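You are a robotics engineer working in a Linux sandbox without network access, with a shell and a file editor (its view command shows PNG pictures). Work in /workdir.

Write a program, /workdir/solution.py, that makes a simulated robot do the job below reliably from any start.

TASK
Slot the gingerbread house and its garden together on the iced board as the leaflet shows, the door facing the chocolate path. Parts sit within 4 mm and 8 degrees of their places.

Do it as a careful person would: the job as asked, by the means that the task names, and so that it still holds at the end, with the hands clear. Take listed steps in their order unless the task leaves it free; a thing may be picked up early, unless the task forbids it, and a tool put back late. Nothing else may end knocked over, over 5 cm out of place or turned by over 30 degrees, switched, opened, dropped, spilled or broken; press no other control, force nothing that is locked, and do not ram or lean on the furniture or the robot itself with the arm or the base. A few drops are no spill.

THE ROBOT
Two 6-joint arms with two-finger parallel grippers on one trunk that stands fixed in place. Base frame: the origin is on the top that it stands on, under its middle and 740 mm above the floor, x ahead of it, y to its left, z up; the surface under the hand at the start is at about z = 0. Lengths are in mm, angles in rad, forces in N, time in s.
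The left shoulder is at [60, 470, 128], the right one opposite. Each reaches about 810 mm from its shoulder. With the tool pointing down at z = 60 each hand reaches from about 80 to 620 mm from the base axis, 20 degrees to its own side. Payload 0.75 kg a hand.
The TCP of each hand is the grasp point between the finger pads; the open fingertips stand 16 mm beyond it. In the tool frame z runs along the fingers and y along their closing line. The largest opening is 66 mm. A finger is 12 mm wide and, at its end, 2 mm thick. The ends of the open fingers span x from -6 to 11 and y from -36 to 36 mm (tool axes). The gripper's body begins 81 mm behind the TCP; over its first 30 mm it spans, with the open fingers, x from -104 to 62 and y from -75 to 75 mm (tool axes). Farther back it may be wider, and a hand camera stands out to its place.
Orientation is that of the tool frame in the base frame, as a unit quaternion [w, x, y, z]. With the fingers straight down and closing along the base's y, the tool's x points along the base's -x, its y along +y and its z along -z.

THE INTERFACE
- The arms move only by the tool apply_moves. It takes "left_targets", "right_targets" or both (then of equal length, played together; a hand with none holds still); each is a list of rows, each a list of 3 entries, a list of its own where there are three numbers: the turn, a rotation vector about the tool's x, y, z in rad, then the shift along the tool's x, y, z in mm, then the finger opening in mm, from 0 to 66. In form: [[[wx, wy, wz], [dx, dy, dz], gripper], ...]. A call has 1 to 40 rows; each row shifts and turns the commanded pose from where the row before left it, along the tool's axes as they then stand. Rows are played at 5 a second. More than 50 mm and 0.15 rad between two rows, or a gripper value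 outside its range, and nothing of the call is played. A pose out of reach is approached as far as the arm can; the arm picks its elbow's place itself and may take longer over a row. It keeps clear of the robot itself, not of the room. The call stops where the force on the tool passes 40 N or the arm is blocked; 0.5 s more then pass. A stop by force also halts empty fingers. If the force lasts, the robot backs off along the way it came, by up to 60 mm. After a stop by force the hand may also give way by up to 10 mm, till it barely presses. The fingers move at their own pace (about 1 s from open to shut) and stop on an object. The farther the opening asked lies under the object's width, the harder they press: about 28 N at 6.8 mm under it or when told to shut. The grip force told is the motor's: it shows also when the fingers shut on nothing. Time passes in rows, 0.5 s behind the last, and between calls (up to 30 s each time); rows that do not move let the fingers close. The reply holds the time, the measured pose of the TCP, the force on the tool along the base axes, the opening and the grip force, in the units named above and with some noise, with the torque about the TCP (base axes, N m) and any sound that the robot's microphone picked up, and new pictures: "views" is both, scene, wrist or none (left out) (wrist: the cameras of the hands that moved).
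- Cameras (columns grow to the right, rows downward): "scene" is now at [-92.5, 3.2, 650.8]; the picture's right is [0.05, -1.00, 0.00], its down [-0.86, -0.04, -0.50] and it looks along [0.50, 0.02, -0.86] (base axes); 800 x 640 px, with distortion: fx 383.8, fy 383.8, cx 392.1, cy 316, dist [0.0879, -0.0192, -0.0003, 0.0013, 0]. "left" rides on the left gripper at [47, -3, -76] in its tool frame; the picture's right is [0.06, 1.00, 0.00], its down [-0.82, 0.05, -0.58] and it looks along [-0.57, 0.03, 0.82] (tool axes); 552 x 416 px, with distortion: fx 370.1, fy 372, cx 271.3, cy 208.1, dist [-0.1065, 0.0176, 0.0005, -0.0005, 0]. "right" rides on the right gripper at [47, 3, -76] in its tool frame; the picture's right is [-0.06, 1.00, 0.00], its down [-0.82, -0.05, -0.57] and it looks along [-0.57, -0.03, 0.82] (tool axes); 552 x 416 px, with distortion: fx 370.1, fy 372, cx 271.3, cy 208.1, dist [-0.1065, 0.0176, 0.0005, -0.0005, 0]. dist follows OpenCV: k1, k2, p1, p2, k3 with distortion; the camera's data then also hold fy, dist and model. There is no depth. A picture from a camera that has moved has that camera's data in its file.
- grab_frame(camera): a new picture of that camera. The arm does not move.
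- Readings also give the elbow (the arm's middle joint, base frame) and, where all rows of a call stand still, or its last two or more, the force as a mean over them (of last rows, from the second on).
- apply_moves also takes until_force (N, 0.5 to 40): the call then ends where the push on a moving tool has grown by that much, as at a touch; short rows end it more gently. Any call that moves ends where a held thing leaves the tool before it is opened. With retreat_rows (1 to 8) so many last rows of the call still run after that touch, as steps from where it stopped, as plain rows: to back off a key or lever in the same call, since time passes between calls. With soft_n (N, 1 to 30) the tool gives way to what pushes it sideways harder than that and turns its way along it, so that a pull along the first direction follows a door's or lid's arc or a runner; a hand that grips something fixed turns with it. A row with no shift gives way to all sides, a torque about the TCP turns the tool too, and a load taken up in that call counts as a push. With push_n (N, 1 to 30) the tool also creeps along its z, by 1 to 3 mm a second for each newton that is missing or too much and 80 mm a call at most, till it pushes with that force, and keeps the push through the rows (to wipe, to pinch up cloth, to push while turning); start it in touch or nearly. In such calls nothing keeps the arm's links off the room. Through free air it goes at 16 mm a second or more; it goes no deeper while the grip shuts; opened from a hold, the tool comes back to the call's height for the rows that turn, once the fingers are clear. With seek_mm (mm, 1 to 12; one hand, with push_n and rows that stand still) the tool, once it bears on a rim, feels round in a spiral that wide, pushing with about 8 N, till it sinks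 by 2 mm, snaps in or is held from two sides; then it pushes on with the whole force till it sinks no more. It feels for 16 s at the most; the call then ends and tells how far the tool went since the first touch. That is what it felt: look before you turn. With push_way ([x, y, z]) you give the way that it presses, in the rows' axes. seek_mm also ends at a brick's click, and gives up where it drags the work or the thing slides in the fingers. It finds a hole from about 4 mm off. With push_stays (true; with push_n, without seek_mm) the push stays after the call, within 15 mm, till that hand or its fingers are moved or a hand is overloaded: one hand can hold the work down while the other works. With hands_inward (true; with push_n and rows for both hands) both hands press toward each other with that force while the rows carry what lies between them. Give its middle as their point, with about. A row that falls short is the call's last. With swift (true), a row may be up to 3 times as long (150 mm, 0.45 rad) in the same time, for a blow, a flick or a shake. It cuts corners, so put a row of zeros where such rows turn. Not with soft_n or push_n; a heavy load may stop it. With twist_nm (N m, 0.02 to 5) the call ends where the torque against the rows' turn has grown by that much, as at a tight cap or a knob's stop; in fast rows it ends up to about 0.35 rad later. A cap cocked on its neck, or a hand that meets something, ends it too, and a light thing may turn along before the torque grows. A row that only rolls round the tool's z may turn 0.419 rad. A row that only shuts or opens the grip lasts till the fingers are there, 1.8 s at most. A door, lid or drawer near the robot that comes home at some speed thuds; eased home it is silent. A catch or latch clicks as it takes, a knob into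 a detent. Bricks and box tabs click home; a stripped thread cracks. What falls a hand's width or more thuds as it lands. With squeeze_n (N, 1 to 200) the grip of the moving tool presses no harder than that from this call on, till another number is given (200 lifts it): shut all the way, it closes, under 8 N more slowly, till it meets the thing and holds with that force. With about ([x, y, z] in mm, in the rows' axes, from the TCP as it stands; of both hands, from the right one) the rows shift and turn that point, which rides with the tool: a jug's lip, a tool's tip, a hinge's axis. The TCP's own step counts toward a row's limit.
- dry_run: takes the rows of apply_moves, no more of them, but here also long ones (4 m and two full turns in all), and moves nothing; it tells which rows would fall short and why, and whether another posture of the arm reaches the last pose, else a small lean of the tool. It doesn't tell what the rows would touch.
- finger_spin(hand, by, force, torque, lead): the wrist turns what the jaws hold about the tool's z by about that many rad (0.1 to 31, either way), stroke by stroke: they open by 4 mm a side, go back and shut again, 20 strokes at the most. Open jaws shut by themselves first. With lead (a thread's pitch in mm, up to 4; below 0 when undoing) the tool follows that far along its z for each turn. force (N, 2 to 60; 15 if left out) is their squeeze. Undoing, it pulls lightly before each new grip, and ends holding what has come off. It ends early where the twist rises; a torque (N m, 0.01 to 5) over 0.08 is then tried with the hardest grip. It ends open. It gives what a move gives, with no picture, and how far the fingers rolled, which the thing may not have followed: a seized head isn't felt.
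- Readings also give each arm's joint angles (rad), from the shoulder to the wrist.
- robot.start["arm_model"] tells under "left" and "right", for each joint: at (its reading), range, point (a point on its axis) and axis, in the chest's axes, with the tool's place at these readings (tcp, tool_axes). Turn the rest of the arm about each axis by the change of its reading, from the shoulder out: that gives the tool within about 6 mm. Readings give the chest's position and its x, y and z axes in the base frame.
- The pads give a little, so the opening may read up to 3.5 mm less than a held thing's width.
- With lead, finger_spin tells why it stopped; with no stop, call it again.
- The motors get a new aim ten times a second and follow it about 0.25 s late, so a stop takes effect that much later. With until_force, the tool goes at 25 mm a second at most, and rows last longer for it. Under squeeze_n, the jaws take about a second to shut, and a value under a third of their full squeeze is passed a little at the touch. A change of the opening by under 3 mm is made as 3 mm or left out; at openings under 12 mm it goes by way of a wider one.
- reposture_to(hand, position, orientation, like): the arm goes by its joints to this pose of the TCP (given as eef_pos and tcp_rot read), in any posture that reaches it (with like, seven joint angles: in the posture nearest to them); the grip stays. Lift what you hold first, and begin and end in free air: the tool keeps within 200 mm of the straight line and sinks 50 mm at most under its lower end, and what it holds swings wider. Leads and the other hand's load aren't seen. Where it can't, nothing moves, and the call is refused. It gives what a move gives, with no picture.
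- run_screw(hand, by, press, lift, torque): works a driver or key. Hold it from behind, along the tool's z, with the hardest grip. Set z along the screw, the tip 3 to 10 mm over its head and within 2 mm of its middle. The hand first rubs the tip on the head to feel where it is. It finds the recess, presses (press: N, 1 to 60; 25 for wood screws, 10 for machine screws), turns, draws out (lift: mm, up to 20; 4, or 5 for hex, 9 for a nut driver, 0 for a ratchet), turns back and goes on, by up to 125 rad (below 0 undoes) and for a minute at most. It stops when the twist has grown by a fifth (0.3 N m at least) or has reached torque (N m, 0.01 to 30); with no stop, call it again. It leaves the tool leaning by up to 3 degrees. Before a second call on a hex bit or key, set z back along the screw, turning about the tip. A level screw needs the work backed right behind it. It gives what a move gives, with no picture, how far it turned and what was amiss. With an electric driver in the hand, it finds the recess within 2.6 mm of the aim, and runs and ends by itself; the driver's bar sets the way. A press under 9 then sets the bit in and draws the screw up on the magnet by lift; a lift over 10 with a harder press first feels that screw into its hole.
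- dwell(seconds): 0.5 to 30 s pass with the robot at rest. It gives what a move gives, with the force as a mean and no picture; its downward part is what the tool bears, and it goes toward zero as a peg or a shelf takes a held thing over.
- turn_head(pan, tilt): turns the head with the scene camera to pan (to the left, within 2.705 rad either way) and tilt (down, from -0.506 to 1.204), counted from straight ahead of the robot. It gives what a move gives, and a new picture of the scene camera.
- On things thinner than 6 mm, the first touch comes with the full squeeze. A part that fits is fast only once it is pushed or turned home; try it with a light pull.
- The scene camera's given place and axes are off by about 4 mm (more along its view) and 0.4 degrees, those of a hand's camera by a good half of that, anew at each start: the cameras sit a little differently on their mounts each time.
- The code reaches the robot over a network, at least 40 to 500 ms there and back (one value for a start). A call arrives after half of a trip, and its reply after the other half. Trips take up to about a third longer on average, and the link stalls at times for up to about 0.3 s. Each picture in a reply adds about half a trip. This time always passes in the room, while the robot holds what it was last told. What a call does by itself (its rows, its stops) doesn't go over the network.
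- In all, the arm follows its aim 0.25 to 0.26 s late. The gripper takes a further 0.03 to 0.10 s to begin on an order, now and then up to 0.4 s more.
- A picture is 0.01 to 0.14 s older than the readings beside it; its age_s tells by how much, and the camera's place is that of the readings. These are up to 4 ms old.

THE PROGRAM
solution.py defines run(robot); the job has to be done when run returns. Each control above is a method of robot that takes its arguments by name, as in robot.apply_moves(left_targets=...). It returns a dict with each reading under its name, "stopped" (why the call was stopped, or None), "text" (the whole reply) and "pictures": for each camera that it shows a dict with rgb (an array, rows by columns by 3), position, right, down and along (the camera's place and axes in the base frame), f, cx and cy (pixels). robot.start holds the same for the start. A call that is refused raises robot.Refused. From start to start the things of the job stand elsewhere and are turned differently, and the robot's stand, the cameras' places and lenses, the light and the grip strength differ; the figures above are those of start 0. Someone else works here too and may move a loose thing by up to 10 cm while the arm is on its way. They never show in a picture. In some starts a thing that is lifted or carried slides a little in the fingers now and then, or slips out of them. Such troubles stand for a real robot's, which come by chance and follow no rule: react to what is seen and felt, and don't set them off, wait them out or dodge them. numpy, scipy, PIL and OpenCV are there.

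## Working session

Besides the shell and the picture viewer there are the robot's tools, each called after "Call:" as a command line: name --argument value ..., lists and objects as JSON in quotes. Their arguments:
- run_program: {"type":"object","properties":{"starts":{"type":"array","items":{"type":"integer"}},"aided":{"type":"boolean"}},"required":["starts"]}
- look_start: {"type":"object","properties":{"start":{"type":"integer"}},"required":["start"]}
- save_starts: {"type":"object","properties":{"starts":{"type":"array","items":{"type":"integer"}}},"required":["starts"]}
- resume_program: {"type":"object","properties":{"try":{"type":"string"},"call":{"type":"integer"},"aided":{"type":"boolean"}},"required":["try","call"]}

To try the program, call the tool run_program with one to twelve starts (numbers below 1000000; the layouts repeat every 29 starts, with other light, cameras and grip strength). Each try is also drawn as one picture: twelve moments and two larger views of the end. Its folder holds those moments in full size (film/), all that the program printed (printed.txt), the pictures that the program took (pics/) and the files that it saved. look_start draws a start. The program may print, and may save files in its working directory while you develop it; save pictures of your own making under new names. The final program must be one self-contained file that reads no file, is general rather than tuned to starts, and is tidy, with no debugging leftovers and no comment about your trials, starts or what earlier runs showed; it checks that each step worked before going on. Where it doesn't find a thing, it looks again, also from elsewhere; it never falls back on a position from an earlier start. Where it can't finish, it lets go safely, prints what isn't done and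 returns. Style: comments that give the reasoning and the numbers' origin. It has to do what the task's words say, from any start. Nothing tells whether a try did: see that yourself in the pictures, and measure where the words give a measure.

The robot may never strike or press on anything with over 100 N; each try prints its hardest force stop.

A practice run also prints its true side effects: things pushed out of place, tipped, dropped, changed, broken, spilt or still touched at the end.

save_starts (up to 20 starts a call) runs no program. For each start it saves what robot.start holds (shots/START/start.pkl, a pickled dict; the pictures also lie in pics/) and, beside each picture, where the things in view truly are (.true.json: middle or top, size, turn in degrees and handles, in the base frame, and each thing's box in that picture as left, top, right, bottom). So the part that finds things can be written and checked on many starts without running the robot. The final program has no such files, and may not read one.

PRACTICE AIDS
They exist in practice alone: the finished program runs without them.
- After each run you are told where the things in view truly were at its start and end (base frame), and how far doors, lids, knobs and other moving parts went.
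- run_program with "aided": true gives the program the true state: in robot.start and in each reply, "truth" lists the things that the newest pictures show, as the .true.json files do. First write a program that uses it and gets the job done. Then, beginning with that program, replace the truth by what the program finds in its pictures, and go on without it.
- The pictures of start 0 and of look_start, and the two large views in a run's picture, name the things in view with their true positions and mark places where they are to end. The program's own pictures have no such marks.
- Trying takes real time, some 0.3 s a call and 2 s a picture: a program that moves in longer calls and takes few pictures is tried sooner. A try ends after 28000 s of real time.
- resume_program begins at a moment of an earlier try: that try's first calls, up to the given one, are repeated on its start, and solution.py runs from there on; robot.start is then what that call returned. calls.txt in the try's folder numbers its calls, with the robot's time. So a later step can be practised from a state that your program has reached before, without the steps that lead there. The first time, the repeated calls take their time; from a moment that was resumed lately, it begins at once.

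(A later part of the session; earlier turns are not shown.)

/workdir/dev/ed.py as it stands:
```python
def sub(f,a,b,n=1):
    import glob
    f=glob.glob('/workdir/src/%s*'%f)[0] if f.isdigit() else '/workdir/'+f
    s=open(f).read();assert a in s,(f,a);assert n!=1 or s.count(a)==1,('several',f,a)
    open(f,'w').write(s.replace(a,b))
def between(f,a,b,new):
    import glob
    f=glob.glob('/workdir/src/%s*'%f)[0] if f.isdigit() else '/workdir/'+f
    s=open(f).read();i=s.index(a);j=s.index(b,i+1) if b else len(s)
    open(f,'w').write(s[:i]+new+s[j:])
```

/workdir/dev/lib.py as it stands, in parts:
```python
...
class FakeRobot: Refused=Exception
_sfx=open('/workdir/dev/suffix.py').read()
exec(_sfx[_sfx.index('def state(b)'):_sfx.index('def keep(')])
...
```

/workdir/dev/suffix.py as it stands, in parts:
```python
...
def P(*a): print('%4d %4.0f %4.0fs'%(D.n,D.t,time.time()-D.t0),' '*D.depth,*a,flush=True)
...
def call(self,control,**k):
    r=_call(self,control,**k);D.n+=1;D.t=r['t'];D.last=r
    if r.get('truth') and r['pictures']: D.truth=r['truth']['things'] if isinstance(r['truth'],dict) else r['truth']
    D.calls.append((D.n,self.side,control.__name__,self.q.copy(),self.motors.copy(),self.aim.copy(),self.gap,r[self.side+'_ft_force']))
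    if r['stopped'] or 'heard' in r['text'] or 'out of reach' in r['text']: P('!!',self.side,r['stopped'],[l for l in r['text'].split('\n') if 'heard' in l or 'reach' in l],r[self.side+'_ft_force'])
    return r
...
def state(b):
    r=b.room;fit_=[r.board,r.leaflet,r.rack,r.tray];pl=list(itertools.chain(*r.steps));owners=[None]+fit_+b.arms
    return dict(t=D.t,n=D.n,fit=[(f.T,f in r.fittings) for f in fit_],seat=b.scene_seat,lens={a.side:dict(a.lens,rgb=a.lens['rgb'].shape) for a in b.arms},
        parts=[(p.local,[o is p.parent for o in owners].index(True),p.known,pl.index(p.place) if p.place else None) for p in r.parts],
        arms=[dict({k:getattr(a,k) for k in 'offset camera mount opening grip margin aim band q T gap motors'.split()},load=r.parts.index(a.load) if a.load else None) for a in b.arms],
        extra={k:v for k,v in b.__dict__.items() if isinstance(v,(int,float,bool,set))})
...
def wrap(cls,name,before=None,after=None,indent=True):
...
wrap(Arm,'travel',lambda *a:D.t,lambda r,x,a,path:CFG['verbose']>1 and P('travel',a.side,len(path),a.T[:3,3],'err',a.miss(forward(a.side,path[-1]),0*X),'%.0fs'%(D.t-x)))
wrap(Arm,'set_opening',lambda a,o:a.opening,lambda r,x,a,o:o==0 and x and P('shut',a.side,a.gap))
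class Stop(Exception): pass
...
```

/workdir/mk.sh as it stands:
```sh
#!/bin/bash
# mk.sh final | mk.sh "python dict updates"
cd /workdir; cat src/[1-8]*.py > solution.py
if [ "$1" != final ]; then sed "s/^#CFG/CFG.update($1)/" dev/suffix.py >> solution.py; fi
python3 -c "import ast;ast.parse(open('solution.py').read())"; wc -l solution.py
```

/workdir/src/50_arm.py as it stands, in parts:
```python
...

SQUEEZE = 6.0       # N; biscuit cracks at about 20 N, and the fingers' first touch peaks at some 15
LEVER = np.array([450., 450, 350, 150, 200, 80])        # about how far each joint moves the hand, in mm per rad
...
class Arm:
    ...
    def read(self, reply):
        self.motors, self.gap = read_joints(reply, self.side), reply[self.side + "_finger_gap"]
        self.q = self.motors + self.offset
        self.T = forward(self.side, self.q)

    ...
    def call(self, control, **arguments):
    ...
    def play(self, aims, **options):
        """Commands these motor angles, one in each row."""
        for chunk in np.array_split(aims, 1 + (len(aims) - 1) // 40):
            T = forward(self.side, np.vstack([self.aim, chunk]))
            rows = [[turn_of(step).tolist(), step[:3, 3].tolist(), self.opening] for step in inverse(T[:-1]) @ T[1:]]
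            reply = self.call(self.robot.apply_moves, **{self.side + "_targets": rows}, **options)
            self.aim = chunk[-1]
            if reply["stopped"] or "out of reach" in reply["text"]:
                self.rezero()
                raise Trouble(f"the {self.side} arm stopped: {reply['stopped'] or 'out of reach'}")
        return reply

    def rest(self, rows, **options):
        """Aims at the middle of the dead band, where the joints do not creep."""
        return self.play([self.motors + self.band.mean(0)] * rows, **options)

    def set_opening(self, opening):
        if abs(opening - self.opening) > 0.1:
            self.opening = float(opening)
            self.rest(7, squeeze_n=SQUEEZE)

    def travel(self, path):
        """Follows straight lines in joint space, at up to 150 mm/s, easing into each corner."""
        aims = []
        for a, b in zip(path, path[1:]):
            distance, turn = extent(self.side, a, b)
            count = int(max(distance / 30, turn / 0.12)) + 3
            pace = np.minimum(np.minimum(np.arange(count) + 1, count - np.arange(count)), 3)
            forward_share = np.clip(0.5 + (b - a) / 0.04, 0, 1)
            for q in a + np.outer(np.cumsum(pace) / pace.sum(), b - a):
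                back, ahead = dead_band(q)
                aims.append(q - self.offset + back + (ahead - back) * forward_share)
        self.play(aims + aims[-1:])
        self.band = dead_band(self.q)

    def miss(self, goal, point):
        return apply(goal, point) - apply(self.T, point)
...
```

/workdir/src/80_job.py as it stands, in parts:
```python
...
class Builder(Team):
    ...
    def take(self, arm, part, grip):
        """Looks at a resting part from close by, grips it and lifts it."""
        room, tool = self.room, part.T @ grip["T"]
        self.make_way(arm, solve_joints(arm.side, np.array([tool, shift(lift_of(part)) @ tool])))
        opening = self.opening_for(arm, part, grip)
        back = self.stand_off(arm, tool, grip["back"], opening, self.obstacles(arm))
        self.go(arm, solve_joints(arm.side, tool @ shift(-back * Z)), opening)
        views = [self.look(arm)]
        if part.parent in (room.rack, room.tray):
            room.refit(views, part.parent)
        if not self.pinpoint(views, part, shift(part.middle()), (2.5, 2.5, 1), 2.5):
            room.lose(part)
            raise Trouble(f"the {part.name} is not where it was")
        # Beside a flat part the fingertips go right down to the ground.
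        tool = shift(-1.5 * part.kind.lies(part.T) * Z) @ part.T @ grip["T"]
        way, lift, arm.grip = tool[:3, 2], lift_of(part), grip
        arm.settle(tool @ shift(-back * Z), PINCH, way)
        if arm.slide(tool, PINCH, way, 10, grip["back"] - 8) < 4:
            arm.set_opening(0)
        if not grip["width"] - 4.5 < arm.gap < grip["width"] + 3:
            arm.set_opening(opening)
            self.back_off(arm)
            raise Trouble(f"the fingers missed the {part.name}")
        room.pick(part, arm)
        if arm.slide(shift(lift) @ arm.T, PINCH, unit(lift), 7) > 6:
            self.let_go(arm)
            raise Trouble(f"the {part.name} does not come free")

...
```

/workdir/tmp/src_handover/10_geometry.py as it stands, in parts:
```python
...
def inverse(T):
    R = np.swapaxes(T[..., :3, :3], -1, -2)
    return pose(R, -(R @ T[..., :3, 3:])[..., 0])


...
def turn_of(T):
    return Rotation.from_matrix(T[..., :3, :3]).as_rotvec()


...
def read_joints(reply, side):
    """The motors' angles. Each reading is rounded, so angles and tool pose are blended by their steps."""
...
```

```bash
cd /workdir && cat > tmp/e.py <<'E'
from ed import *
sub('50',"SQUEEZE = 6.0       # N; biscuit cracks at about 20 N, and the fingers' first touch peaks at some 15",
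 "SQUEEZE = 7.9       # N; under 8 N the fingers close slowly, and the small biscuits crack at a little over 20")
sub('50',"""        self.motors, self.gap = read_joints(reply, self.side), reply[self.side + "_finger_gap"]
""","""        self.motors = read_joints(reply, self.side)
        self.gap, self.squeeze = reply[self.side + "_finger_gap"], reply[self.side + "_finger_force"]
""")
sub('50',"""            rows = [[turn_of(step).tolist(), step[:3, 3].tolist(), self.opening] for step in inverse(T[:-1]) @ T[1:]]
""","""            rows = [[turn_of(step).round(8).tolist(), step[:3, 3].round(6).tolist(), self.opening]
                    for step in inverse(T[:-1]) @ T[1:]]
""")
between('50',"    def set_opening(self, opening):","    def travel(self, path):",'''    def set_opening(self, opening):
        if abs(opening - self.opening) > 0.1:
            self.rest(1)
            self.opening = float(opening)
            self.play([self.aim], squeeze_n=SQUEEZE)
            self.call(self.robot.dwell, seconds=1)

    def grasp(self, width):
        """The fingers close in steps of 3 mm till they press hard enough, and on biscuit one step too many
        doubles the force. So they first stop 1.9 mm short of the part, which may take some tries:
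        from there one step barely touches it and the next gives the squeeze."""
        wide = self.opening
        for attempt in range(10):
            self.set_opening(width + 1.9)
            if abs(self.gap - self.opening) < 0.52 or self.squeeze > 3:
                break
            self.set_opening(wide - attempt % 3 * 0.6)
        self.set_opening(0)

''')
sub('80',"""            arm.set_opening(0)
        if not grip""","""            arm.grasp(grip["width"])
        if not grip""")
E
PYTHONPATH=dev python3 tmp/e.py; sed -n 1,12p dev/ed.py; grep -n "def set_opening" -A22 src/50_arm.py | head -30
python3 - <<'E'
s=open('/workdir/dev/suffix.py').read()
s=s.replace("wrap(Arm,'set_opening',lambda a,o:a.opening,lambda r,x,a,o:o==0 and x and P('shut',a.side,a.gap))",
"wrap(Arm,'set_opening',lambda a,o:(a.opening,a.gap,a.squeeze),lambda r,x,a,o:(o==0 and x[0] or x[0]==0 and o) and P('shut' if o==0 else 'open',a.side,'from %.1f/%.0f to %.1f/%.0f'%(*x[1:],a.gap,a.squeeze)))")
s=s.replace("'offset camera mount opening grip margin aim band q T gap motors'","'offset camera mount opening grip margin aim band q T gap squeeze motors'")
s=s.replace("self.gap,r[self.side+'_ft_force']))","self.gap,r[self.side+'_ft_force'],self.squeeze))\n    if self.load and self.squeeze>14.5 and not getattr(self,'hard',0): P('HARD',self.side,self.gap,self.squeeze)\n    self.hard=self.squeeze>14.5")
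open('/workdir/dev/suffix.py','w').write(s)
E
cat src/70_team.py
```

```text
def sub(f,a,b,n=1):
    import glob
    f=glob.glob('/workdir/src/%s*'%f)[0] if f.isdigit() else '/workdir/'+f
    s=open(f).read();assert a in s,(f,a);assert n!=1 or s.count(a)==1,('several',f,a)
    open(f,'w').write(s.replace(a,b))
def between(f,a,b,new):
    import glob
    f=glob.glob('/workdir/src/%s*'%f)[0] if f.isdigit() else '/workdir/'+f
    s=open(f).read();i=s.index(a);j=s.index(b,i+1) if b else len(s)
    open(f,'w').write(s[:i]+new+s[j:])
88:    def set_opening(self, opening):
89-        if abs(opening - self.opening) > 0.1:
90-            self.rest(1)
91-            self.opening = float(opening)
92-            self.play([self.aim], squeeze_n=SQUEEZE)
93-            self.call(self.robot.dwell, seconds=1)
94-
95-    def grasp(self, width):
96-        """The fingers close in steps of 3 mm till they press hard enough, and on biscuit one step too many
97-        doubles the force. So they first stop 1.9 mm short of the part, which may take some tries:
98-        from there one step barely touches it and the next gives the squeeze."""
99-        wide = self.opening
100-        for attempt in range(10):
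101-            self.set_opening(width + 1.9)
102-            if abs(self.gap - self.opening) < 0.52 or self.squeeze > 3:
103-                break
104-            self.set_opening(wide - attempt % 3 * 0.6)
105-        self.set_opening(0)
106-
107-    def travel(self, path):
108-        """Follows straight lines in joint space, at up to 150 mm/s, easing into each corner."""
109-        aims = []
110-        for a, b in zip(path, path[1:]):
# --------------------------------------------------------------------------- looking and learning

PARK = {side: solve_joints(side, pose(np.diag([-1., 1, -1]), (300, y, 290))) for side, y in (("left", 390), ("right", -390))}
# Where the hands look for a part that the head does not see: behind and beside the board and the stands.
LOOKOUTS = np.array([(450, -200, 0), (300, -160, 0), (400, -380, 0), (470, 30, 0), (380, 220, 0), (430, 400, 0)])
# What calibration has to find for each arm, with its likely size: the joints' offsets
# (rad; the wrist's make up the task's 2 to 6 degrees) and the camera's seat (mm, rad).
ARM_ERRORS = np.array([0.02, 0.015, 0.015, 0.045, 0.045, 0.045, 2, 2, 2, 0.004, 0.004, 0.004])
BOARD_ERRORS = np.array([6, 6, 0.01, 1e-4, 1e-4, 0.03])


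def camera_at(arm, motors, errors):
    return forward(arm.side, motors + errors[..., :6]) @ arm.mount @ twist(errors[..., 6:])


def drift(T, point):
    """The shift of point and the turn that the motion T makes."""
    return np.concatenate([apply(T, point) - point, turn_of(T)], -1)


def slab(height):
    return [(Solid((TABLE[0] + 100, TABLE[2], 0), (TABLE[1], TABLE[3], height)), np.eye(4))]


class Team:
    """Both arms and the cameras, and what they have learnt about the room."""

    def __init__(self, robot):
        self.robot, self.room, self.random, self.arms = robot, Room(), np.random.default_rng(0), []
        self.arms += [Arm(robot, side, self.arms) for side in SHOULDER]
        self.unseen = []                    # stands in for things that are not found yet
        self.scene_seat, self.shoved = np.eye(4), set()

    def other(self, arm):
        return self.arms[arm is self.arms[0]]

    def obstacles(self, arm, *without):
        return solids_of(self.room.things(arm.load, *without)) + self.other(arm).solids() + self.unseen

    def go(self, arm, q, opening=None, insist=True):
        """Travels to these joint angles; the fingers are at the narrower of the two openings meanwhile.
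        Where it has to insist, a third of the usual margin will do."""
        opening = arm.opening if opening is None else opening
        arm.set_opening(min(opening, arm.opening))
        if q is not PARK[arm.side]:
            self.make_way(arm, np.linspace(arm.q, q, 12))
        solids = self.obstacles(arm)
        for share in (1, 0.6, 0.33) if insist else (1,):
            path = plan_path(arm.side, arm.q, q, lambda at: arm.clearance(at, solids), share * arm.margin, self.random)
            if path is not None:
                arm.travel(path)
                return arm.set_opening(opening)
        raise NoWay(f"the {arm.side} arm finds no clear way")

    def park(self, arm):
        if norm((arm.q - PARK[arm.side]) * LEVER) > 40 and not arm.load:
            self.go(arm, PARK[arm.side])

    def make_way(self, arm, q):
        """Parks the other arm if it is idle and near to any of these joint angles of this one."""
        other = self.other(arm)
        if (arm.clearance(q, other.solids()) < np.minimum(arm.clearance(q, []), 35)).any():
            self.park(other)

    def view(self, picture, T):
        return View(picture, T, [solid for arm in self.arms for solid in arm.solids()])

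    def look(self, arm):
        picture = arm.rest(1, views="wrist")["pictures"][arm.side]
        return self.view(picture, arm.T @ arm.camera)

    def overview(self, pan=0.0, tilt=1.0):
        picture = self.arms[0].call(self.robot.turn_head, pan=pan, tilt=tilt)["pictures"]["scene"]
        return self.view(picture, camera_pose(picture) @ self.scene_seat)

    def prospects(self, arm, subject, landmarks, distances, lowest, keep_clear=()):
        """The arm's viewpoints on the subject, and what each would tell."""
        options = viewpoints(arm, subject.middle(), self.obstacles(arm) + list(keep_clear), distances, lowest)
        others, body = self.room.things(), self.other(arm).solids()
        cameras = (Camera(arm.lens, T @ arm.camera, hand_solids(T, 66) + body) for T in forward(arm.side, options))
        return options, np.reshape([information(camera, subject, landmarks, others) for camera in cameras], (-1, 6, 6))

    def tour(self, arm, options, gains, known, regret):
        """Visits one viewpoint after another, always the one that leaves the least regret, and yields its picture.
        known is the information at hand, and gains what each viewpoint adds to it."""
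        while len(options):
            best = np.argmin(regret(known + gains) + norm((options - arm.q) * LEVER) / 3000)
            try:
                self.go(arm, options[best], arm.opening if arm.load else 66, insist=False)
                known = known + gains[best]
                yield self.look(arm)
            except NoWay:
                pass
            options, gains = np.delete(options, best, 0), np.delete(gains, best, 0)

    def observe(self, arm, subject, count, landmarks=(), views=(), keep_clear=(), distances=(150, 210), lowest=12):
        """Adds count close pictures of the subject to views; a turn weighs as much as the shift it makes 60 mm away."""
        options, gains = self.prospects(arm, subject, list(landmarks), distances, lowest, keep_clear)
        known = np.diag(np.repeat([4, 0.1], 3) ** -2) + sum(
            information(view, subject, list(landmarks), self.room.things()) for view in views)

        def regret(H):
            return np.sqrt(np.diagonal(np.linalg.inv(H), 0, 1, 2) @ np.repeat([1, 60 ** 2], 3))

        return list(views) + list(itertools.islice(self.tour(arm, options, gains, known, regret), count))

    def calibrate(self):
        """Each hand photographs the board in six postures, chosen to tell its errors apart. The board's
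        place and both arms' errors are then those with which all these pictures agree."""
        board, sightings = self.room.board, []
        middle, first_guess = board.middle(), board.T
        for arm in self.arms:
            options, gains = self.prospects(arm, board, [], (200, 330), 28)
            moved = camera_at(arm, options[:, None], np.diag(ARM_ERRORS)) @ inverse(camera_at(arm, options, np.zeros(12)))[:, None]
            slopes = drift(moved.reshape(-1, 4, 4), middle).reshape(-1, 12, 6)
            gains = 8 * slopes @ gains @ np.swapaxes(slopes, 1, 2)
            tour = self.tour(arm, options, gains, np.eye(12), lambda H: -np.linalg.slogdet(H)[1] / 3)
            for view in itertools.islice(tour, 11):
                seen = Thing("board", board.shape, board.T)
                astray = twist(self.random.normal(size=(20000, 6)) * np.repeat([10, 3 * DEG], 3))
                if hunt([view], seen, [], view.T @ astray @ inverse(view.T) @ board.T, 4, 2, np.inf, 4) > 0.5:
                    weight = np.linalg.cholesky(8 * information(view, seen, [], []))
                    sightings.append((arm, arm.motors, inverse(view.T) @ seen.T, weight))
                    self.adjust(sightings, first_guess)
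                if sum(sighting[0] is arm for sighting in sightings) == 6:
                    break
            else:
                raise Trouble(f"the {arm.side} hand's camera does not find the board")
            self.park(arm)
        for arm in self.arms:
            arm.margin = 14.0

    def adjust(self, sightings, first_guess):
        board, middle = self.room.board, self.room.board.middle()

        def unpack(x):
            errors = x * np.r_[ARM_ERRORS, ARM_ERRORS, BOARD_ERRORS]
            return dict(zip(self.arms, (errors[:12], errors[12:24]))), first_guess @ twist(errors[24:])

        def residuals(x):
            errors, T = unpack(x)
            return np.concatenate([x] + [drift(camera_at(arm, motors, errors[arm]) @ seen @ inverse(T), middle) @ weight
                                         for arm, motors, seen, weight in sightings])

        errors, board.T = unpack(least_squares(residuals, np.zeros(30), loss="soft_l1", f_scale=2).x)
        for arm in self.arms:
            arm.offset, arm.camera = errors[arm][:6], arm.mount @ twist(errors[arm][6:])

    def register(self, view, shifts=1.5, turns=0.4):
        """Corrects the camera's pose by the board in its picture."""
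        board = self.room.board
        seen, others = Thing("board", board.shape, board.T), self.room.things(board)
        if len(view.visible_marks(seen, others)) > 25:
            if locate([view], seen, others, Doubt(seen, view.T, shifts, turns)) < 0.35:
                raise Trouble("the board is not where it was")
            view.T = board.T @ inverse(seen.T) @ view.T

    def pinpoint(self, views, part, frame, shifts, turns):
        """Corrects the part's pose by the pictures; if they suit it poorly, it is sought farther off."""
        others, before, results = self.room.things(), part.T, []
        for widen in (1, 2.5):
            part.T = before
            doubt = Doubt(part, frame, np.multiply(shifts, widen), np.multiply(turns, widen))
            results.append((locate(views, part, others, doubt) - 0.02 * widen, part.T))
            if results[0][0] > 0.6:
                break
        support, T = max(results, key=lambda result: result[0])
        part.T = T if support > FOUND else before
        return support > FOUND

    def begin(self):
        """Nothing but the leaflet is over 130 mm high, so the arms can get out of the picture once that is found."""
        for arm in self.arms:
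            arm.rezero()
        picture = self.robot.start["pictures"]["scene"]
        self.room.find_fitting(self.view(picture, camera_pose(picture)), self.room.leaflet)
        self.unseen = slab(130)
        self.find_fittings()
        self.unseen = slab(90)
        self.calibrate()
        view = self.overview()
        told = view.T
        self.register(view, 4, 0.4)
        self.scene_seat = inverse(told) @ view.T

    def find_fittings(self):
        room = self.room
        for arm in self.arms:
            self.park(arm)
        for pan, tilt in ((0, 1.0), (0.4, 0.9), (-0.4, 0.9), (0, 0.7)):
            view = self.overview(pan, tilt)
            if all([room.find_fitting(view, thing) for thing in (room.board, room.leaflet, room.rack, room.tray)]):
                return view
        raise Trouble("the board, the leaflet, the rack or the tray is not to be seen")

    def nearest_arm(self, point):
        """The arm to look at point with; the other one gets out of the picture."""
        arm = min(self.arms, key=lambda arm: norm(SHOULDER[arm.side] - point) + 400 * bool(arm.load))
        self.park(self.other(arm))
        return arm

    def misplaced(self, view):
        """The resting parts that this overview should show and does not."""
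        things = self.room.things()
        sights = [(part, *view.support(part, things)) for part in self.room.parts if part.known and not part.holder()]
        return [part for part, support, count in sights if count > 20 and support < 0.2]

    def survey(self):
        """Checks everything in an overview, and goes close to each patch that could be a missing part."""
        room, self.unseen = self.room, []
        views = [self.find_fittings()]
        for part in self.misplaced(views[0]):
            room.lose(part)
        self.unseen, visited = slab(90), [np.zeros(3)]
        if room.tray in room.rough:
            # From afar a fence fits about as well one picket (14.4 mm) to the side.
            tray = room.tray.T
            close = self.observe(self.nearest_arm(tray[:3, 3]), Part("fence", tray), 2, distances=(200, 260), lowest=28)
            spots = apply(tray, grid(np.arange(-20, 21, 2), np.arange(-8, 9, 2), [0]))
            if close and room.seek_fitting(close, room.tray, spots, turn_of(tray)[2] / DEG + np.arange(-3, 4)):
                room.rough.remove(room.tray)
        lookouts = list(LOOKOUTS)
        while not all(part.known for part in room.parts) and len(visited) < 12:
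            spots = np.vstack([room.suspects(view) for view in views])
            spots = spots[norm(spots[:, None] - visited).min(1) > 25]
            if len(spots):
                visited.append(spots[0])
                views += self.identify(spots[0])
            elif lookouts:
                spot = lookouts.pop(0)
                views += self.observe(self.nearest_arm(spot), Part("roof panel", shift(spot)), 1, distances=(260, 330), lowest=60)
            else:
                break
        self.unseen = []

    def identify(self, spot):
        """Finds out which of the missing parts lies near spot, and returns the pictures taken for it."""
        room, arm = self.room, self.nearest_arm(spot)

        def look_at(subject, count, views=()):
            views = self.observe(arm, subject, count, views=views, distances=(200, 240), lowest=28 if views else 44)
            for view in views[-count:]:
                fit([view], room.things(), room.things(), [camera_doubt(view)])
            return views

        views = look_at(Part("chimney", shift(spot - 15 * Z)), 2)
        missing = {part.name: part for part in room.parts if not part.known}.values()
        if views:
            score, part = max(((room.find_part(views, part, spot, 50), part) for part in missing), key=lambda s: s[0])
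            if 0.35 < score < 0.7:
                views = look_at(part, 1, views)
                score = room.find_part(views, part, apply(part.T, part.kind.spot), 25)
            if score > 0.5:
                room.note(part)
        return views
```

```bash
cd /workdir && nproc && ./mk.sh "verbose=0,troubles=4"
```

```text
2
2280 solution.py
```

Call:
run_program --starts '[21,0]' --aided true

```text
start 21: the program ran to its end; ended at 2415 s after 1679 calls; force stops 0; side effects: none; picture: runs/053_start21/film.png
truly, at the start (base frame, mm): iced house board middle [314.0, 43.0, 13.0], turned -89.0 degrees; gingerbread side wall middle [320.0, 396.0, 54.0], turned -84.0 degrees; door gable middle [370.0, 402.0, 67.0], turned -84.0 degrees; gingerbread roof panel middle [265.0, -325.0, 32.0], turned 0.0 degrees; biscuit tree middle [433.0, 288.0, 56.0], turned -84.0 degrees; biscuit fence middle [415.0, -197.0, 33.0], turned -90.0 degrees; lollipop middle [310.0, -169.0, 45.0], turned -90.0 degrees; gingerbread side wall middle [270.0, 391.0, 54.0], turned -84.0 degrees; window gable middle [419.0, 408.0, 67.0], turned -84.0 degrees; gingerbread roof panel middle [385.0, -325.0, 32.0], turned 0.0 degrees; biscuit tree middle [383.0, 283.0, 56.0], turned -84.0 degrees; biscuit fence middle [365.0, -197.0, 33.0], turned -90.0 degrees; lollipop middle [310.0, -222.0, 45.0], turned -90.0 degrees; gingerbread chimney middle [245.0, -195.0, 41.0], turned -90.0 degrees; gingerbread man middle [333.0, 277.0, 54.0], turned -84.0 degrees; biscuit snowman middle [284.0, 272.0, 54.0], turned -84.0 degrees
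truly, at the end (base frame, mm): iced house board middle [314.0, 43.0, 13.0], turned -89.0 degrees; gingerbread side wall middle [350.0, -2.0, 60.0], turned -179.0 degrees; door gable middle [310.0, 42.0, 85.0], turned 91.0 degrees; gingerbread roof panel middle [350.0, -3.0, 127.0], turned -89.0 degrees; biscuit tree middle [372.0, 159.0, 62.0], turned -89.0 degrees; biscuit fence middle [212.0, 139.0, 39.0], turned -88.0 degrees; lollipop middle [238.0, 77.0, 51.0], turned 93.0 degrees; gingerbread side wall middle [349.0, 88.0, 60.0], turned -179.0 degrees; window gable middle [389.0, 44.0, 85.0], turned -89.0 degrees; gingerbread roof panel middle [349.0, 90.0, 127.0], turned 91.0 degrees; biscuit tree middle [376.0, -73.0, 62.0], turned -88.0 degrees; biscuit fence middle [215.0, -57.0, 39.0], turned -88.0 degrees; lollipop middle [239.0, 5.0, 51.0], turned -90.0 degrees; gingerbread chimney middle [349.0, 43.0, 165.0], turned -89.0 degrees; gingerbread man middle [267.0, 154.0, 60.0], turned -88.0 degrees; biscuit snowman middle [271.0, -70.0, 60.0], turned -88.0 degrees

start 0: the program ran to its end; ended at 2223 s after 1412 calls; force stops 0; side effects: gb tree is still touched; picture: runs/053_start0/film.png
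truly, at the start (base frame, mm): iced house board middle [325.0, 35.0, 13.0], turned -90.0 degrees; gingerbread side wall middle [299.0, 388.0, 54.0], turned -80.0 degrees; door gable middle [348.0, 396.0, 67.0], turned -80.0 degrees; gingerbread roof panel middle [265.0, -364.0, 32.0], turned 7.0 degrees; biscuit tree middle [418.0, 286.0, 56.0], turned -80.0 degrees; biscuit fence middle [399.0, -218.0, 33.0], turned -83.0 degrees; lollipop middle [267.0, -155.0, 5.0], turned 137.0 degrees; gingerbread side wall middle [250.0, 379.0, 54.0], turned -80.0 degrees; window gable middle [398.0, 405.0, 67.0], turned -80.0 degrees; gingerbread roof panel middle [384.0, -349.0, 32.0], turned 7.0 degrees; biscuit tree middle [369.0, 278.0, 56.0], turned -80.0 degrees; biscuit fence middle [349.0, -224.0, 33.0], turned -83.0 degrees; lollipop middle [390.0, -118.0, 31.0], turned 138.0 degrees; gingerbread chimney middle [295.0, -227.0, 41.0], turned -94.0 degrees; gingerbread man middle [319.0, 269.0, 54.0], turned -80.0 degrees; biscuit snowman middle [270.0, 261.0, 54.0], turned -80.0 degrees
truly, at the end (base frame, mm): iced house board middle [325.0, 35.0, 13.0], turned -90.0 degrees; gingerbread side wall middle [360.0, -10.0, 60.0], turned 180.0 degrees; door gable middle [321.0, 35.0, 85.0], turned 90.0 degrees; gingerbread roof panel middle [361.0, -12.0, 127.0], turned -90.0 degrees; biscuit tree middle [224.0, -64.0, 78.0], turned -93.0 degrees; biscuit fence middle [398.0, -218.0, 33.0], turned -83.0 degrees; lollipop middle [96.0, -151.0, 5.0], turned 119.0 degrees; gingerbread side wall middle [361.0, 80.0, 60.0], turned 180.0 degrees; window gable middle [401.0, 35.0, 85.0], turned -90.0 degrees; gingerbread roof panel middle [360.0, 81.0, 127.0], turned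 90.0 degrees; biscuit fence middle [349.0, -224.0, 33.0], turned -83.0 degrees; lollipop middle [120.0, 1.0, 5.0], turned 90.0 degrees; gingerbread chimney middle [359.0, 35.0, 165.0], turned -90.0 degrees; gingerbread man middle [319.0, 269.0, 54.0], turned -80.0 degrees; biscuit snowman middle [270.0, 261.0, 54.0], turned -80.0 degrees; roof rack middle [319.0, -309.0, 9.0], turned -83.0 degrees
```

```bash
cd /workdir && grep -v '^$' runs/053_start21/printed.txt | grep -E 'TAKE|shut|open|Trying|!!|HARD|END|LOSE|RECOVER|slide|route.*via' | cut -c1-170 | tail -90
```

```text
  64  231  126s  TAKE left wall [ 0.  0. 74.] w8 z[-0.  0. -1.] b36
  88  262  137s   shut left from 9.9/0 to 7.1/8
 110  294  155s   slide left 23 in 7, short 9.8, aside 1.7 f [10.0, -9.7, 2.5]
 132  322  172s   slide left 20 in 7, short 8.0, aside 1.4 f [-6.6, 8.3, -1.1]
 158  358  194s   open left from 7.1/9 to 25.2/0
 169  368  200s  TAKE left wall [ 0.  0. 74.] w8 z[-0.  0. -1.] b36
 189  392  210s   shut left from 10.2/0 to 7.5/7
 225  447  245s   open left from 7.5/8 to 25.5/0
 236  457  251s  TAKE left window gable [ 0.  0. 98.] w8 z[ 0.4 -0.  -0.9] b36
 260  487  263s   shut left from 9.5/0 to 7.5/11
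 303  544  306s   open left from 7.1/11 to 25.2/0
 313  554  312s  TAKE left door gable [ 0.  0. 98.] w8 z[-0.4  0.  -0.9] b36
 363  618  335s   shut left from 10.2/0 to 7.8/8
 403  668  370s   open left from 7.5/7 to 25.5/0
 414  678  378s  route roof panel right 7.0 [50.  0. 17.] w20 z[ 0.  0. -1.] b30 ('via', True, array([  77. , -129.8,    0. ])) 4s
 414  678  381s  route roof panel right 7.0 [50.  0. 17.] w20 z[ 0.  0. -1.] b30 ('via', True, array([  77. , -129.8,    0. ])) 3s
 414  678  381s  TAKE right roof panel [50.  0. 17.] w20 z[ 0.  0. -1.] b30
 444  721  397s   shut right from 22.1/0 to 18.7/7
 497  795  441s   open right from 18.7/7 to 36.7/0
 511  808  449s  route roof panel right 7.1 [50.  0. 17.] w20 z[ 0.  0. -1.] b30 ('via', True, array([54., 90.,  0.])) 2s
 511  808  449s  TAKE left roof panel [50.  0. 17.] w20 z[ 0.  0. -1.] b30
 529  838  457s   slide left 48 in 10, short 6.8, aside 1.7 f [0.4, -7.2, -2.7]
Trying again: the fingers missed the roof panel.
 537  846  459s  RECOVER
 540  855  468s  route roof panel right 7.1 [50.  0. 17.] w20 z[ 0.  0. -1.] b30 ('via', True, array([54., 90.,  0.])) 3s
 540  855  468s  TAKE left roof panel [50.  0. 17.] w20 z[ 0.  0. -1.] b30
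 568  891  481s   shut left from 22.1/0 to 18.7/6
 603  936  509s   open left from 19.0/7 to 37.1/0
 615  947  516s  TAKE right roof panel [50.  0. 17.] w20 z[-0.  -0.1 -1. ] b30
 649  990  540s   shut right from 22.4/0 to 18.7/6
 686 1039  586s   open right from 18.7/7 to 36.7/0
 697 1049  593s  TAKE right chimney [ 0.  0. 30.] w38 z[ 0.   0.7 -0.7] b42
 721 1080  608s   shut right from 39.8/0 to 36.0/6
 750 1123  647s   open right from 36.0/7 to 55.1/0
 764 1136  655s  TAKE left tree [ 0.  0. 76.] w8 z[ 0.4 -0.  -0.9] b36
 820 1210  688s   shut left from 9.9/0 to 7.5/9
 852 1264  730s   open left from 7.5/8 to 25.5/0
 863 1274  739s  route tree left 5.6 [ 0.  0. 76.] w8 z[ 0.4 -0.  -0.9] b36 ('via', False, array([215.3, -72.1,  14. ])) 3s
 863 1274  739s  TAKE left tree [ 0.  0. 76.] w8 z[ 0.4 -0.  -0.9] b36
 887 1304  754s   shut left from 9.5/0 to 7.5/11
 920 1368  807s   open left from 7.5/11 to 24.5/0
 930 1377  813s  TAKE right tree [ 0.  0. 76.] w8 z[-0.4  0.  -0.9] b36
 956 1416  832s   shut right from 9.5/0 to 7.8/12
 993 1492  898s   open right from 7.5/11 to 24.5/0
1005 1503  906s  TAKE left man [ 0.  0. 78.] w8 z[-0.1  0.  -1. ] b36
1039 1552  927s   shut left from 10.2/0 to 7.1/7
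1069 1594  970s   open left from 7.1/7 to 25.2/0
1083 1607  979s  TAKE left snowman [ 0.  0. 78.] w8 z[ 0.2 -0.  -1. ] b36
1104 1630  989s   shut left from 10.2/0 to 7.8/8
1131 1679 1028s   slide left 21 in 10, short 10.5, aside 0.4 f [2.6, -6.4, -1.9]
1151 1704 1052s   slide left 21 in 6, short 8.9, aside 0.3 f [6.9, -16.6, 3.7]
1157 1713 1059s   slide left 7 in 3, short 8.3, aside 0.3 f [-6.9, 16.5, -3.9]
1167 1725 1071s   slide left 17 in 5, short 10.0, aside 1.1 f [6.2, -15.5, 2.2]
1189 1750 1094s   slide left 20 in 8, short 9.4, aside 1.2 f [5.9, -13.9, 2.2]
1195 1756 1102s   slide left 9 in 3, short 8.4, aside 0.4 f [-8.4, 16.8, -4.2]
1235 1807 1156s   open left from 7.8/9 to 24.8/0
1246 1818 1168s  TAKE right lollipop [ 0.  0. 58.] w30 z[-0.  -0.4 -0.9] b30
1304 1895 1197s   shut right from 32.3/0 to 27.9/6
1334 1942 1227s   open right from 27.9/6 to 46.9/0
1339 1946 1229s   slide right 36 in 5, short 15.4, aside 1.5 f [-1.2, -0.5, 2.5]
1342 1950 1234s  TAKE left lollipop [ 0.  0. 58.] w30 z[ 0.   0.4 -0.9] b30
1371 1994 1249s   shut left from 31.6/0 to 27.9/7
1401 2038 1278s   open left from 27.9/6 to 46.9/0
1412 2048 1286s  TAKE right lollipop [ 0.  0. 60.] w9 z[-0.5  0.  -0.9] b36
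1439 2090 1304s   shut right from 10.5/0 to 8.2/7
1474 2140 1341s   open right from 8.2/8 to 22.1/0
1485 2150 1349s  route fence right 6.2 [ 0.  0. 33.] w8 z[-0.1  0.  -1. ] b36 ('via', False, array([215.2, -58.1,  14. ])) 2s
1485 2150 1350s  route fence right 6.2 [ 0.  0. 33.] w8 z[-0.1  0.  -1. ] b36 ('via', False, array([215.2, -58.1,  14. ])) 1s
1485 2150 1350s  TAKE right fence [ 0.  0. 33.] w8 z[-0.1  0.  -1. ] b36
1508 2179 1363s   shut right from 10.2/0 to 7.5/7
1536 2224 1401s   open right from 7.5/8 to 25.5/0
1548 2235 1414s  route fence right 8.8 [ 0.  0. 33.] w8 z[-0.  0. -1.] b36 ('via', True, array([150.,   0.,   0.])) 6s
1548 2235 1414s  TAKE left fence [ 0.  0. 33.] w8 z[-0.  0. -1.] b36
1569 2274 1432s   shut left from 9.9/0 to 7.5/9
1591 2298 1454s   open left from 7.5/10 to 25.5/0
1603 2309 1461s  TAKE right fence [ 0.  0. 33.] w8 z[-0.1  0.  -1. ] b36
1633 2343 1477s   shut right from 9.5/0 to 7.5/10
1661 2387 1513s   open right from 7.5/10 to 25.5/0
1673 2397 1517s   slide right 42 in 12, short 3.5, aside 1.1 f [0.4, 0.9, -1.6]
1675 2399 1518s  RECOVER
END wall 0.9 0.4; END wall 1.3 0.5; END door gable 1.6 0.3; END window gable 2.6 0.8; END roof panel 2.3 1.0; END roof panel 1.2 0.8; END chimney 1.5 1.2; END tree 0.9 1.
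```

View /workdir/runs/053_start21/film.png

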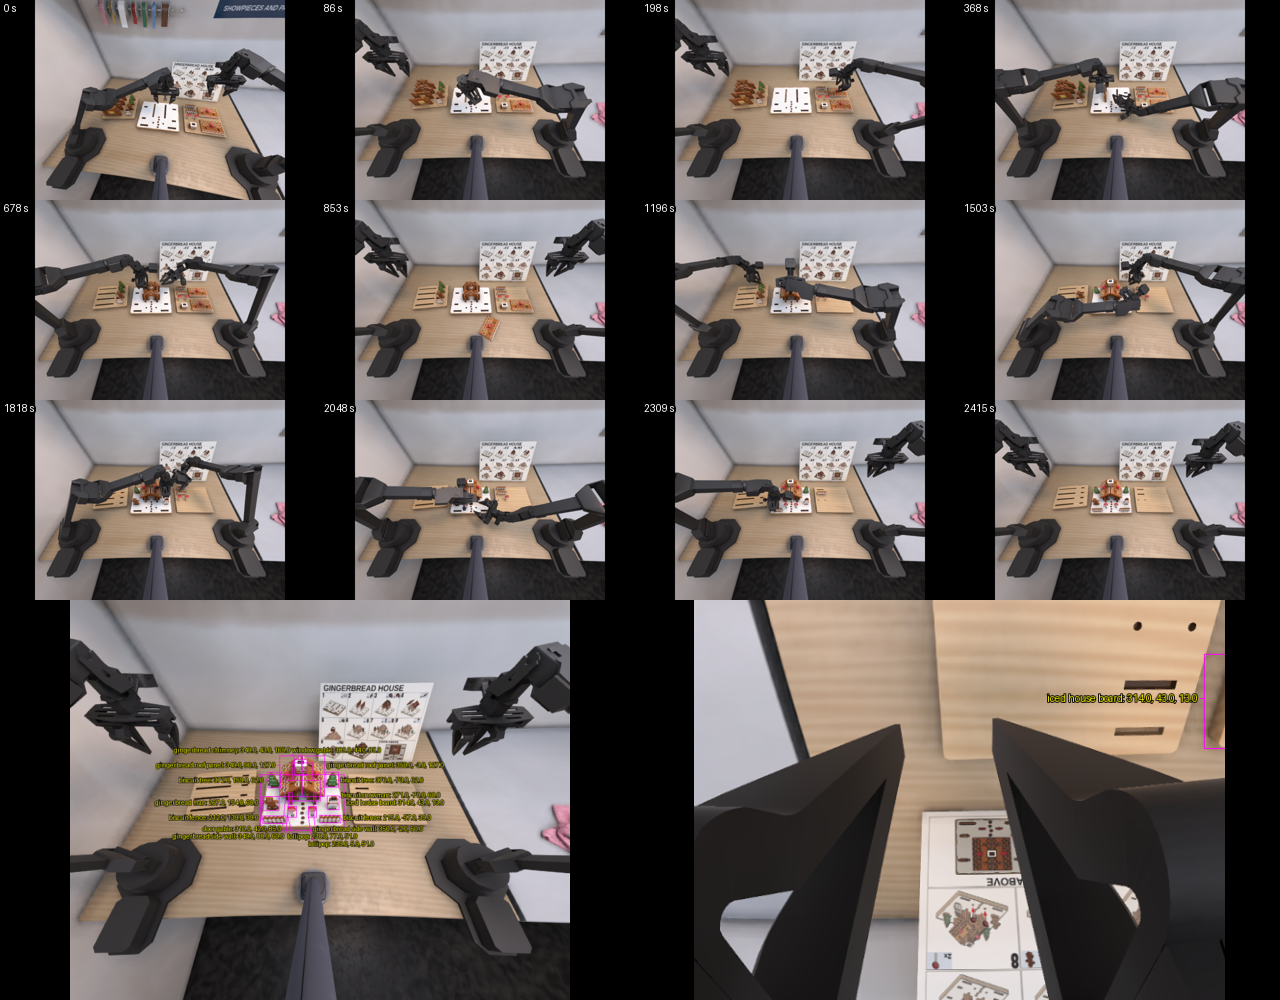

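```bash
cd /workdir && grep -v '^$' runs/053_start0/printed.txt | grep -E 'TAKE|shut|Trying|!!|HARD|LOSE|slide|route|END' | cut -c1-220 | tail -90
```

```text
  67  230  134s   LOSE roof panel
  71  246  159s  route lollipop right 11.7 [ 0.  4. 33.] w6 z[-0. -1.  0.] b18 ('via', True, array([88.5,  0. ,  3.3])) 17s
  71  246  173s  route lollipop right 11.5 [ 0.  5. 33.] w6 z[-0.  -1.  -0.3] b18 ('via', True, array([  68.4, -168.3,    3.3])) 14s
  71  246  173s  TAKE right lollipop [ 0.  5. 33.] w6 z[-0.  -1.  -0.3] b18
  92  306  191s   shut right from 8.0/0 to 5.6/9
 130  351  230s  route lollipop right 11.7 [ 0.  4. 33.] w6 z[-0. -1.  0.] b18 ('via', True, array([88.5,  0. ,  3.3])) 15s
 130  351  230s  TAKE right lollipop [ 0.  4. 33.] w6 z[-0. -1.  0.] b18
 177  431  256s   shut right from 8.0/0 to 5.6/10
 212  478  284s  route wall left 1.4 [ 0.  0. 74.] w8 z[-0.3  0.  -1. ] b42  1s
 212  478  284s  route wall left 1.5 [ 0.  0. 74.] w8 z[-0.  0. -1.] b36  0s
 212  478  284s  TAKE left wall [ 0.  0. 74.] w8 z[-0.3  0.  -1. ] b42
 240  521  298s   shut left from 10.4/0 to 7.2/8
 294  595  344s   slide left 20 in 5, short 5.5, aside 1.5 f [-10.8, 11.0, 1.9]
 320  624  363s   slide left 21 in 9, short 10.2, aside 1.0 f [8.2, -9.3, 0.5]
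 368  681  400s   slide left 22 in 7, short 10.8, aside 1.2 f [12.8, -12.5, 2.3]
Trying again: the wall does not go in.
 397  742  436s  route wall left 1.1 [ 0.  0. 74.] w8 z[-0.3  0.  -1. ] b42  0s
 479  859  503s   slide left 20 in 11, short 10.2, aside 0.7 f [6.6, -10.6, 7.5]
 527  914  544s   slide left 22 in 7, short 7.5, aside 1.8 f [13.2, -11.7, 3.2]
Trying again: the wall does not go in.
 558  977  597s  route wall left 0.6 [ 0.  0. 74.] w8 z[-0.3  0.  -1. ] b42  0s
 592 1026  629s  route wall left 1.7 [ 0.  0. 74.] w8 z[-0.  0. -1.] b36  0s
 592 1026  629s  TAKE left wall [ 0.  0. 74.] w8 z[-0.  0. -1.] b36
 613 1051  640s   shut left from 10.4/0 to 7.2/7
 659 1116  691s   slide left 42 in 7, short 23.2, aside 1.3 f [-10.2, 15.9, -3.8]
 662 1120  696s  route window gable left 1.3 [ 0.  0. 98.] w8 z[ 0.4 -0.  -0.9] b36  1s
 662 1120  696s  TAKE left window gable [ 0.  0. 98.] w8 z[ 0.4 -0.  -0.9] b36
 684 1150  709s   shut left from 10.4/0 to 7.6/7
 740 1216  762s  route door gable left 1.3 [ 0.  0. 98.] w8 z[-0.4  0.  -0.9] b36  1s
 740 1216  762s  TAKE left door gable [ 0.  0. 98.] w8 z[-0.4  0.  -0.9] b36
 761 1244  775s   shut left from 10.4/0 to 7.6/7
 818 1322  840s  route roof panel right 6.6 [50.  0. 17.] w20 z[ 0.   0.1 -1. ] b30 ('via', True, array([273. , -20.2,  26. ])) 4s
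 818 1322  843s  route roof panel right 6.8 [50.  0. 17.] w20 z[ 0.   0.1 -1. ] b30 ('via', True, array([273. , -20.2,  26. ])) 3s
 818 1322  843s  TAKE right roof panel [50.  0. 17.] w20 z[ 0.   0.1 -1. ] b30
 852 1374  867s   shut right from 21.6/0 to 18.8/5
 886 1420  900s  route roof panel left 1.9 [50.  0. 17.] w20 z[ 0.   0.1 -1. ] b30  1s
 886 1420  904s  route roof panel right 6.9 [50.  0. 17.] w20 z[ 0.  0. -1.] b30 ('via', True, array([125.,  44.,   0.])) 3s
 886 1420  904s  TAKE left roof panel [50.  0. 17.] w20 z[ 0.   0.1 -1. ] b30
 917 1469  938s   shut left from 22.0/0 to 19.0/4
 925 1476  942s   slide left 28 in 8, short 9.7, aside 1.4 f [-6.0, 16.1, -2.3]
 937 1487  948s   slide left 48 in 9, short 7.2, aside 1.4 f [-3.2, 10.7, -1.4]
Trying again: the roof panel does not come free.
 940 1498  956s  route roof panel left 1.6 [50.  0. 17.] w20 z[ 0.   0.1 -1. ] b30  1s
 940 1498  959s  route roof panel right 6.9 [50.  0. 17.] w20 z[ 0.  0. -1.] b30 ('via', True, array([79., 90.,  0.])) 3s
 940 1498  959s  TAKE left roof panel [50.  0. 17.] w20 z[ 0.   0.1 -1. ] b30
 960 1531  974s   shut left from 22.0/0 to 19.0/6
 969 1539  980s   slide left 28 in 9, short 4.6, aside 0.8 f [-4.1, 14.0, -1.6]
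1007 1599 1025s  route roof panel right 1.9 [50.  0. 17.] w20 z[-0.  -0.1 -1. ] b30  0s
1007 1599 1025s  TAKE right roof panel [50.  0. 17.] w20 z[-0.  -0.1 -1. ] b30
1043 1645 1045s   shut right from 22.4/0 to 18.8/5
1091 1704 1091s  route chimney right 1.5 [ 0.  0. 30.] w38 z[ 0.   0.7 -0.7] b42  1s
1091 1704 1091s  TAKE right chimney [ 0.  0. 30.] w38 z[ 0.   0.7 -0.7] b42
1121 1739 1106s   shut right from 39.8/0 to 36.2/6
1161 1796 1152s   slide right 54 in 8, short 14.4, aside 4.2 f [-3.6, -15.5, -4.5]
1164 1799 1157s  route tree left 1.3 [ 0.  0. 76.] w8 z[-0.4  0.  -0.9] b36  1s
1164 1799 1157s  route tree left 1.3 [ 0.  0. 76.] w8 z[ 0.4 -0.  -0.9] b36  0s
1164 1799 1157s  TAKE left tree [ 0.  0. 76.] w8 z[-0.4  0.  -0.9] b36
1189 1834 1171s   shut left from 10.4/0 to 7.6/8
1235 1894 1213s  route tree left 5.6 [ 0.  0. 76.] w8 z[ 0.4 -0.  -0.9] b36 ('via', False, array([225.5, -73. ,  14. ])) 3s
1235 1894 1213s  TAKE left tree [ 0.  0. 76.] w8 z[ 0.4 -0.  -0.9] b36
1258 1933 1227s   shut left from 10.4/0 to 7.6/9
1293 1981 1260s   slide left 21 in 14, short 9.5, aside 2.0 f [-4.8, 13.2, 0.6]
1320 2026 1304s   slide left 21 in 4, short 11.5, aside 3.4 f [-4.1, 13.3, -2.8]
1339 2067 1349s   slide left 17 in 4, short 10.6, aside 3.4 f [-4.2, 14.3, -3.6]
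1358 2111 1403s   slide left 20 in 5, short 8.8, aside 2.3 f [-2.9, 13.8, 0.7]
1377 2156 1460s   slide left 20 in 5, short 12.3, aside 2.9 f [-3.3, 13.7, -0.7]
1396 2198 1511s   slide left 20 in 5, short 11.0, aside 2.8 f [-4.2, 16.7, -1.7]
1412 2223 1539s   slide left 24 in 10, short 14.0, aside 4.5 f [-5.3, 15.1, -3.0]
Trying again: the tree does not go in.
END wall 1.5 0.4; END wall 0.5 0.8; END door gable 1.7 0.5; END window gable 2.6 0.6; END roof panel 3.2 1.0; END roof panel 1.7 1.0; END chimney 2.8 1.9; END tree 1.9 1.9; END tree None; END man None; END snowman None; 
```

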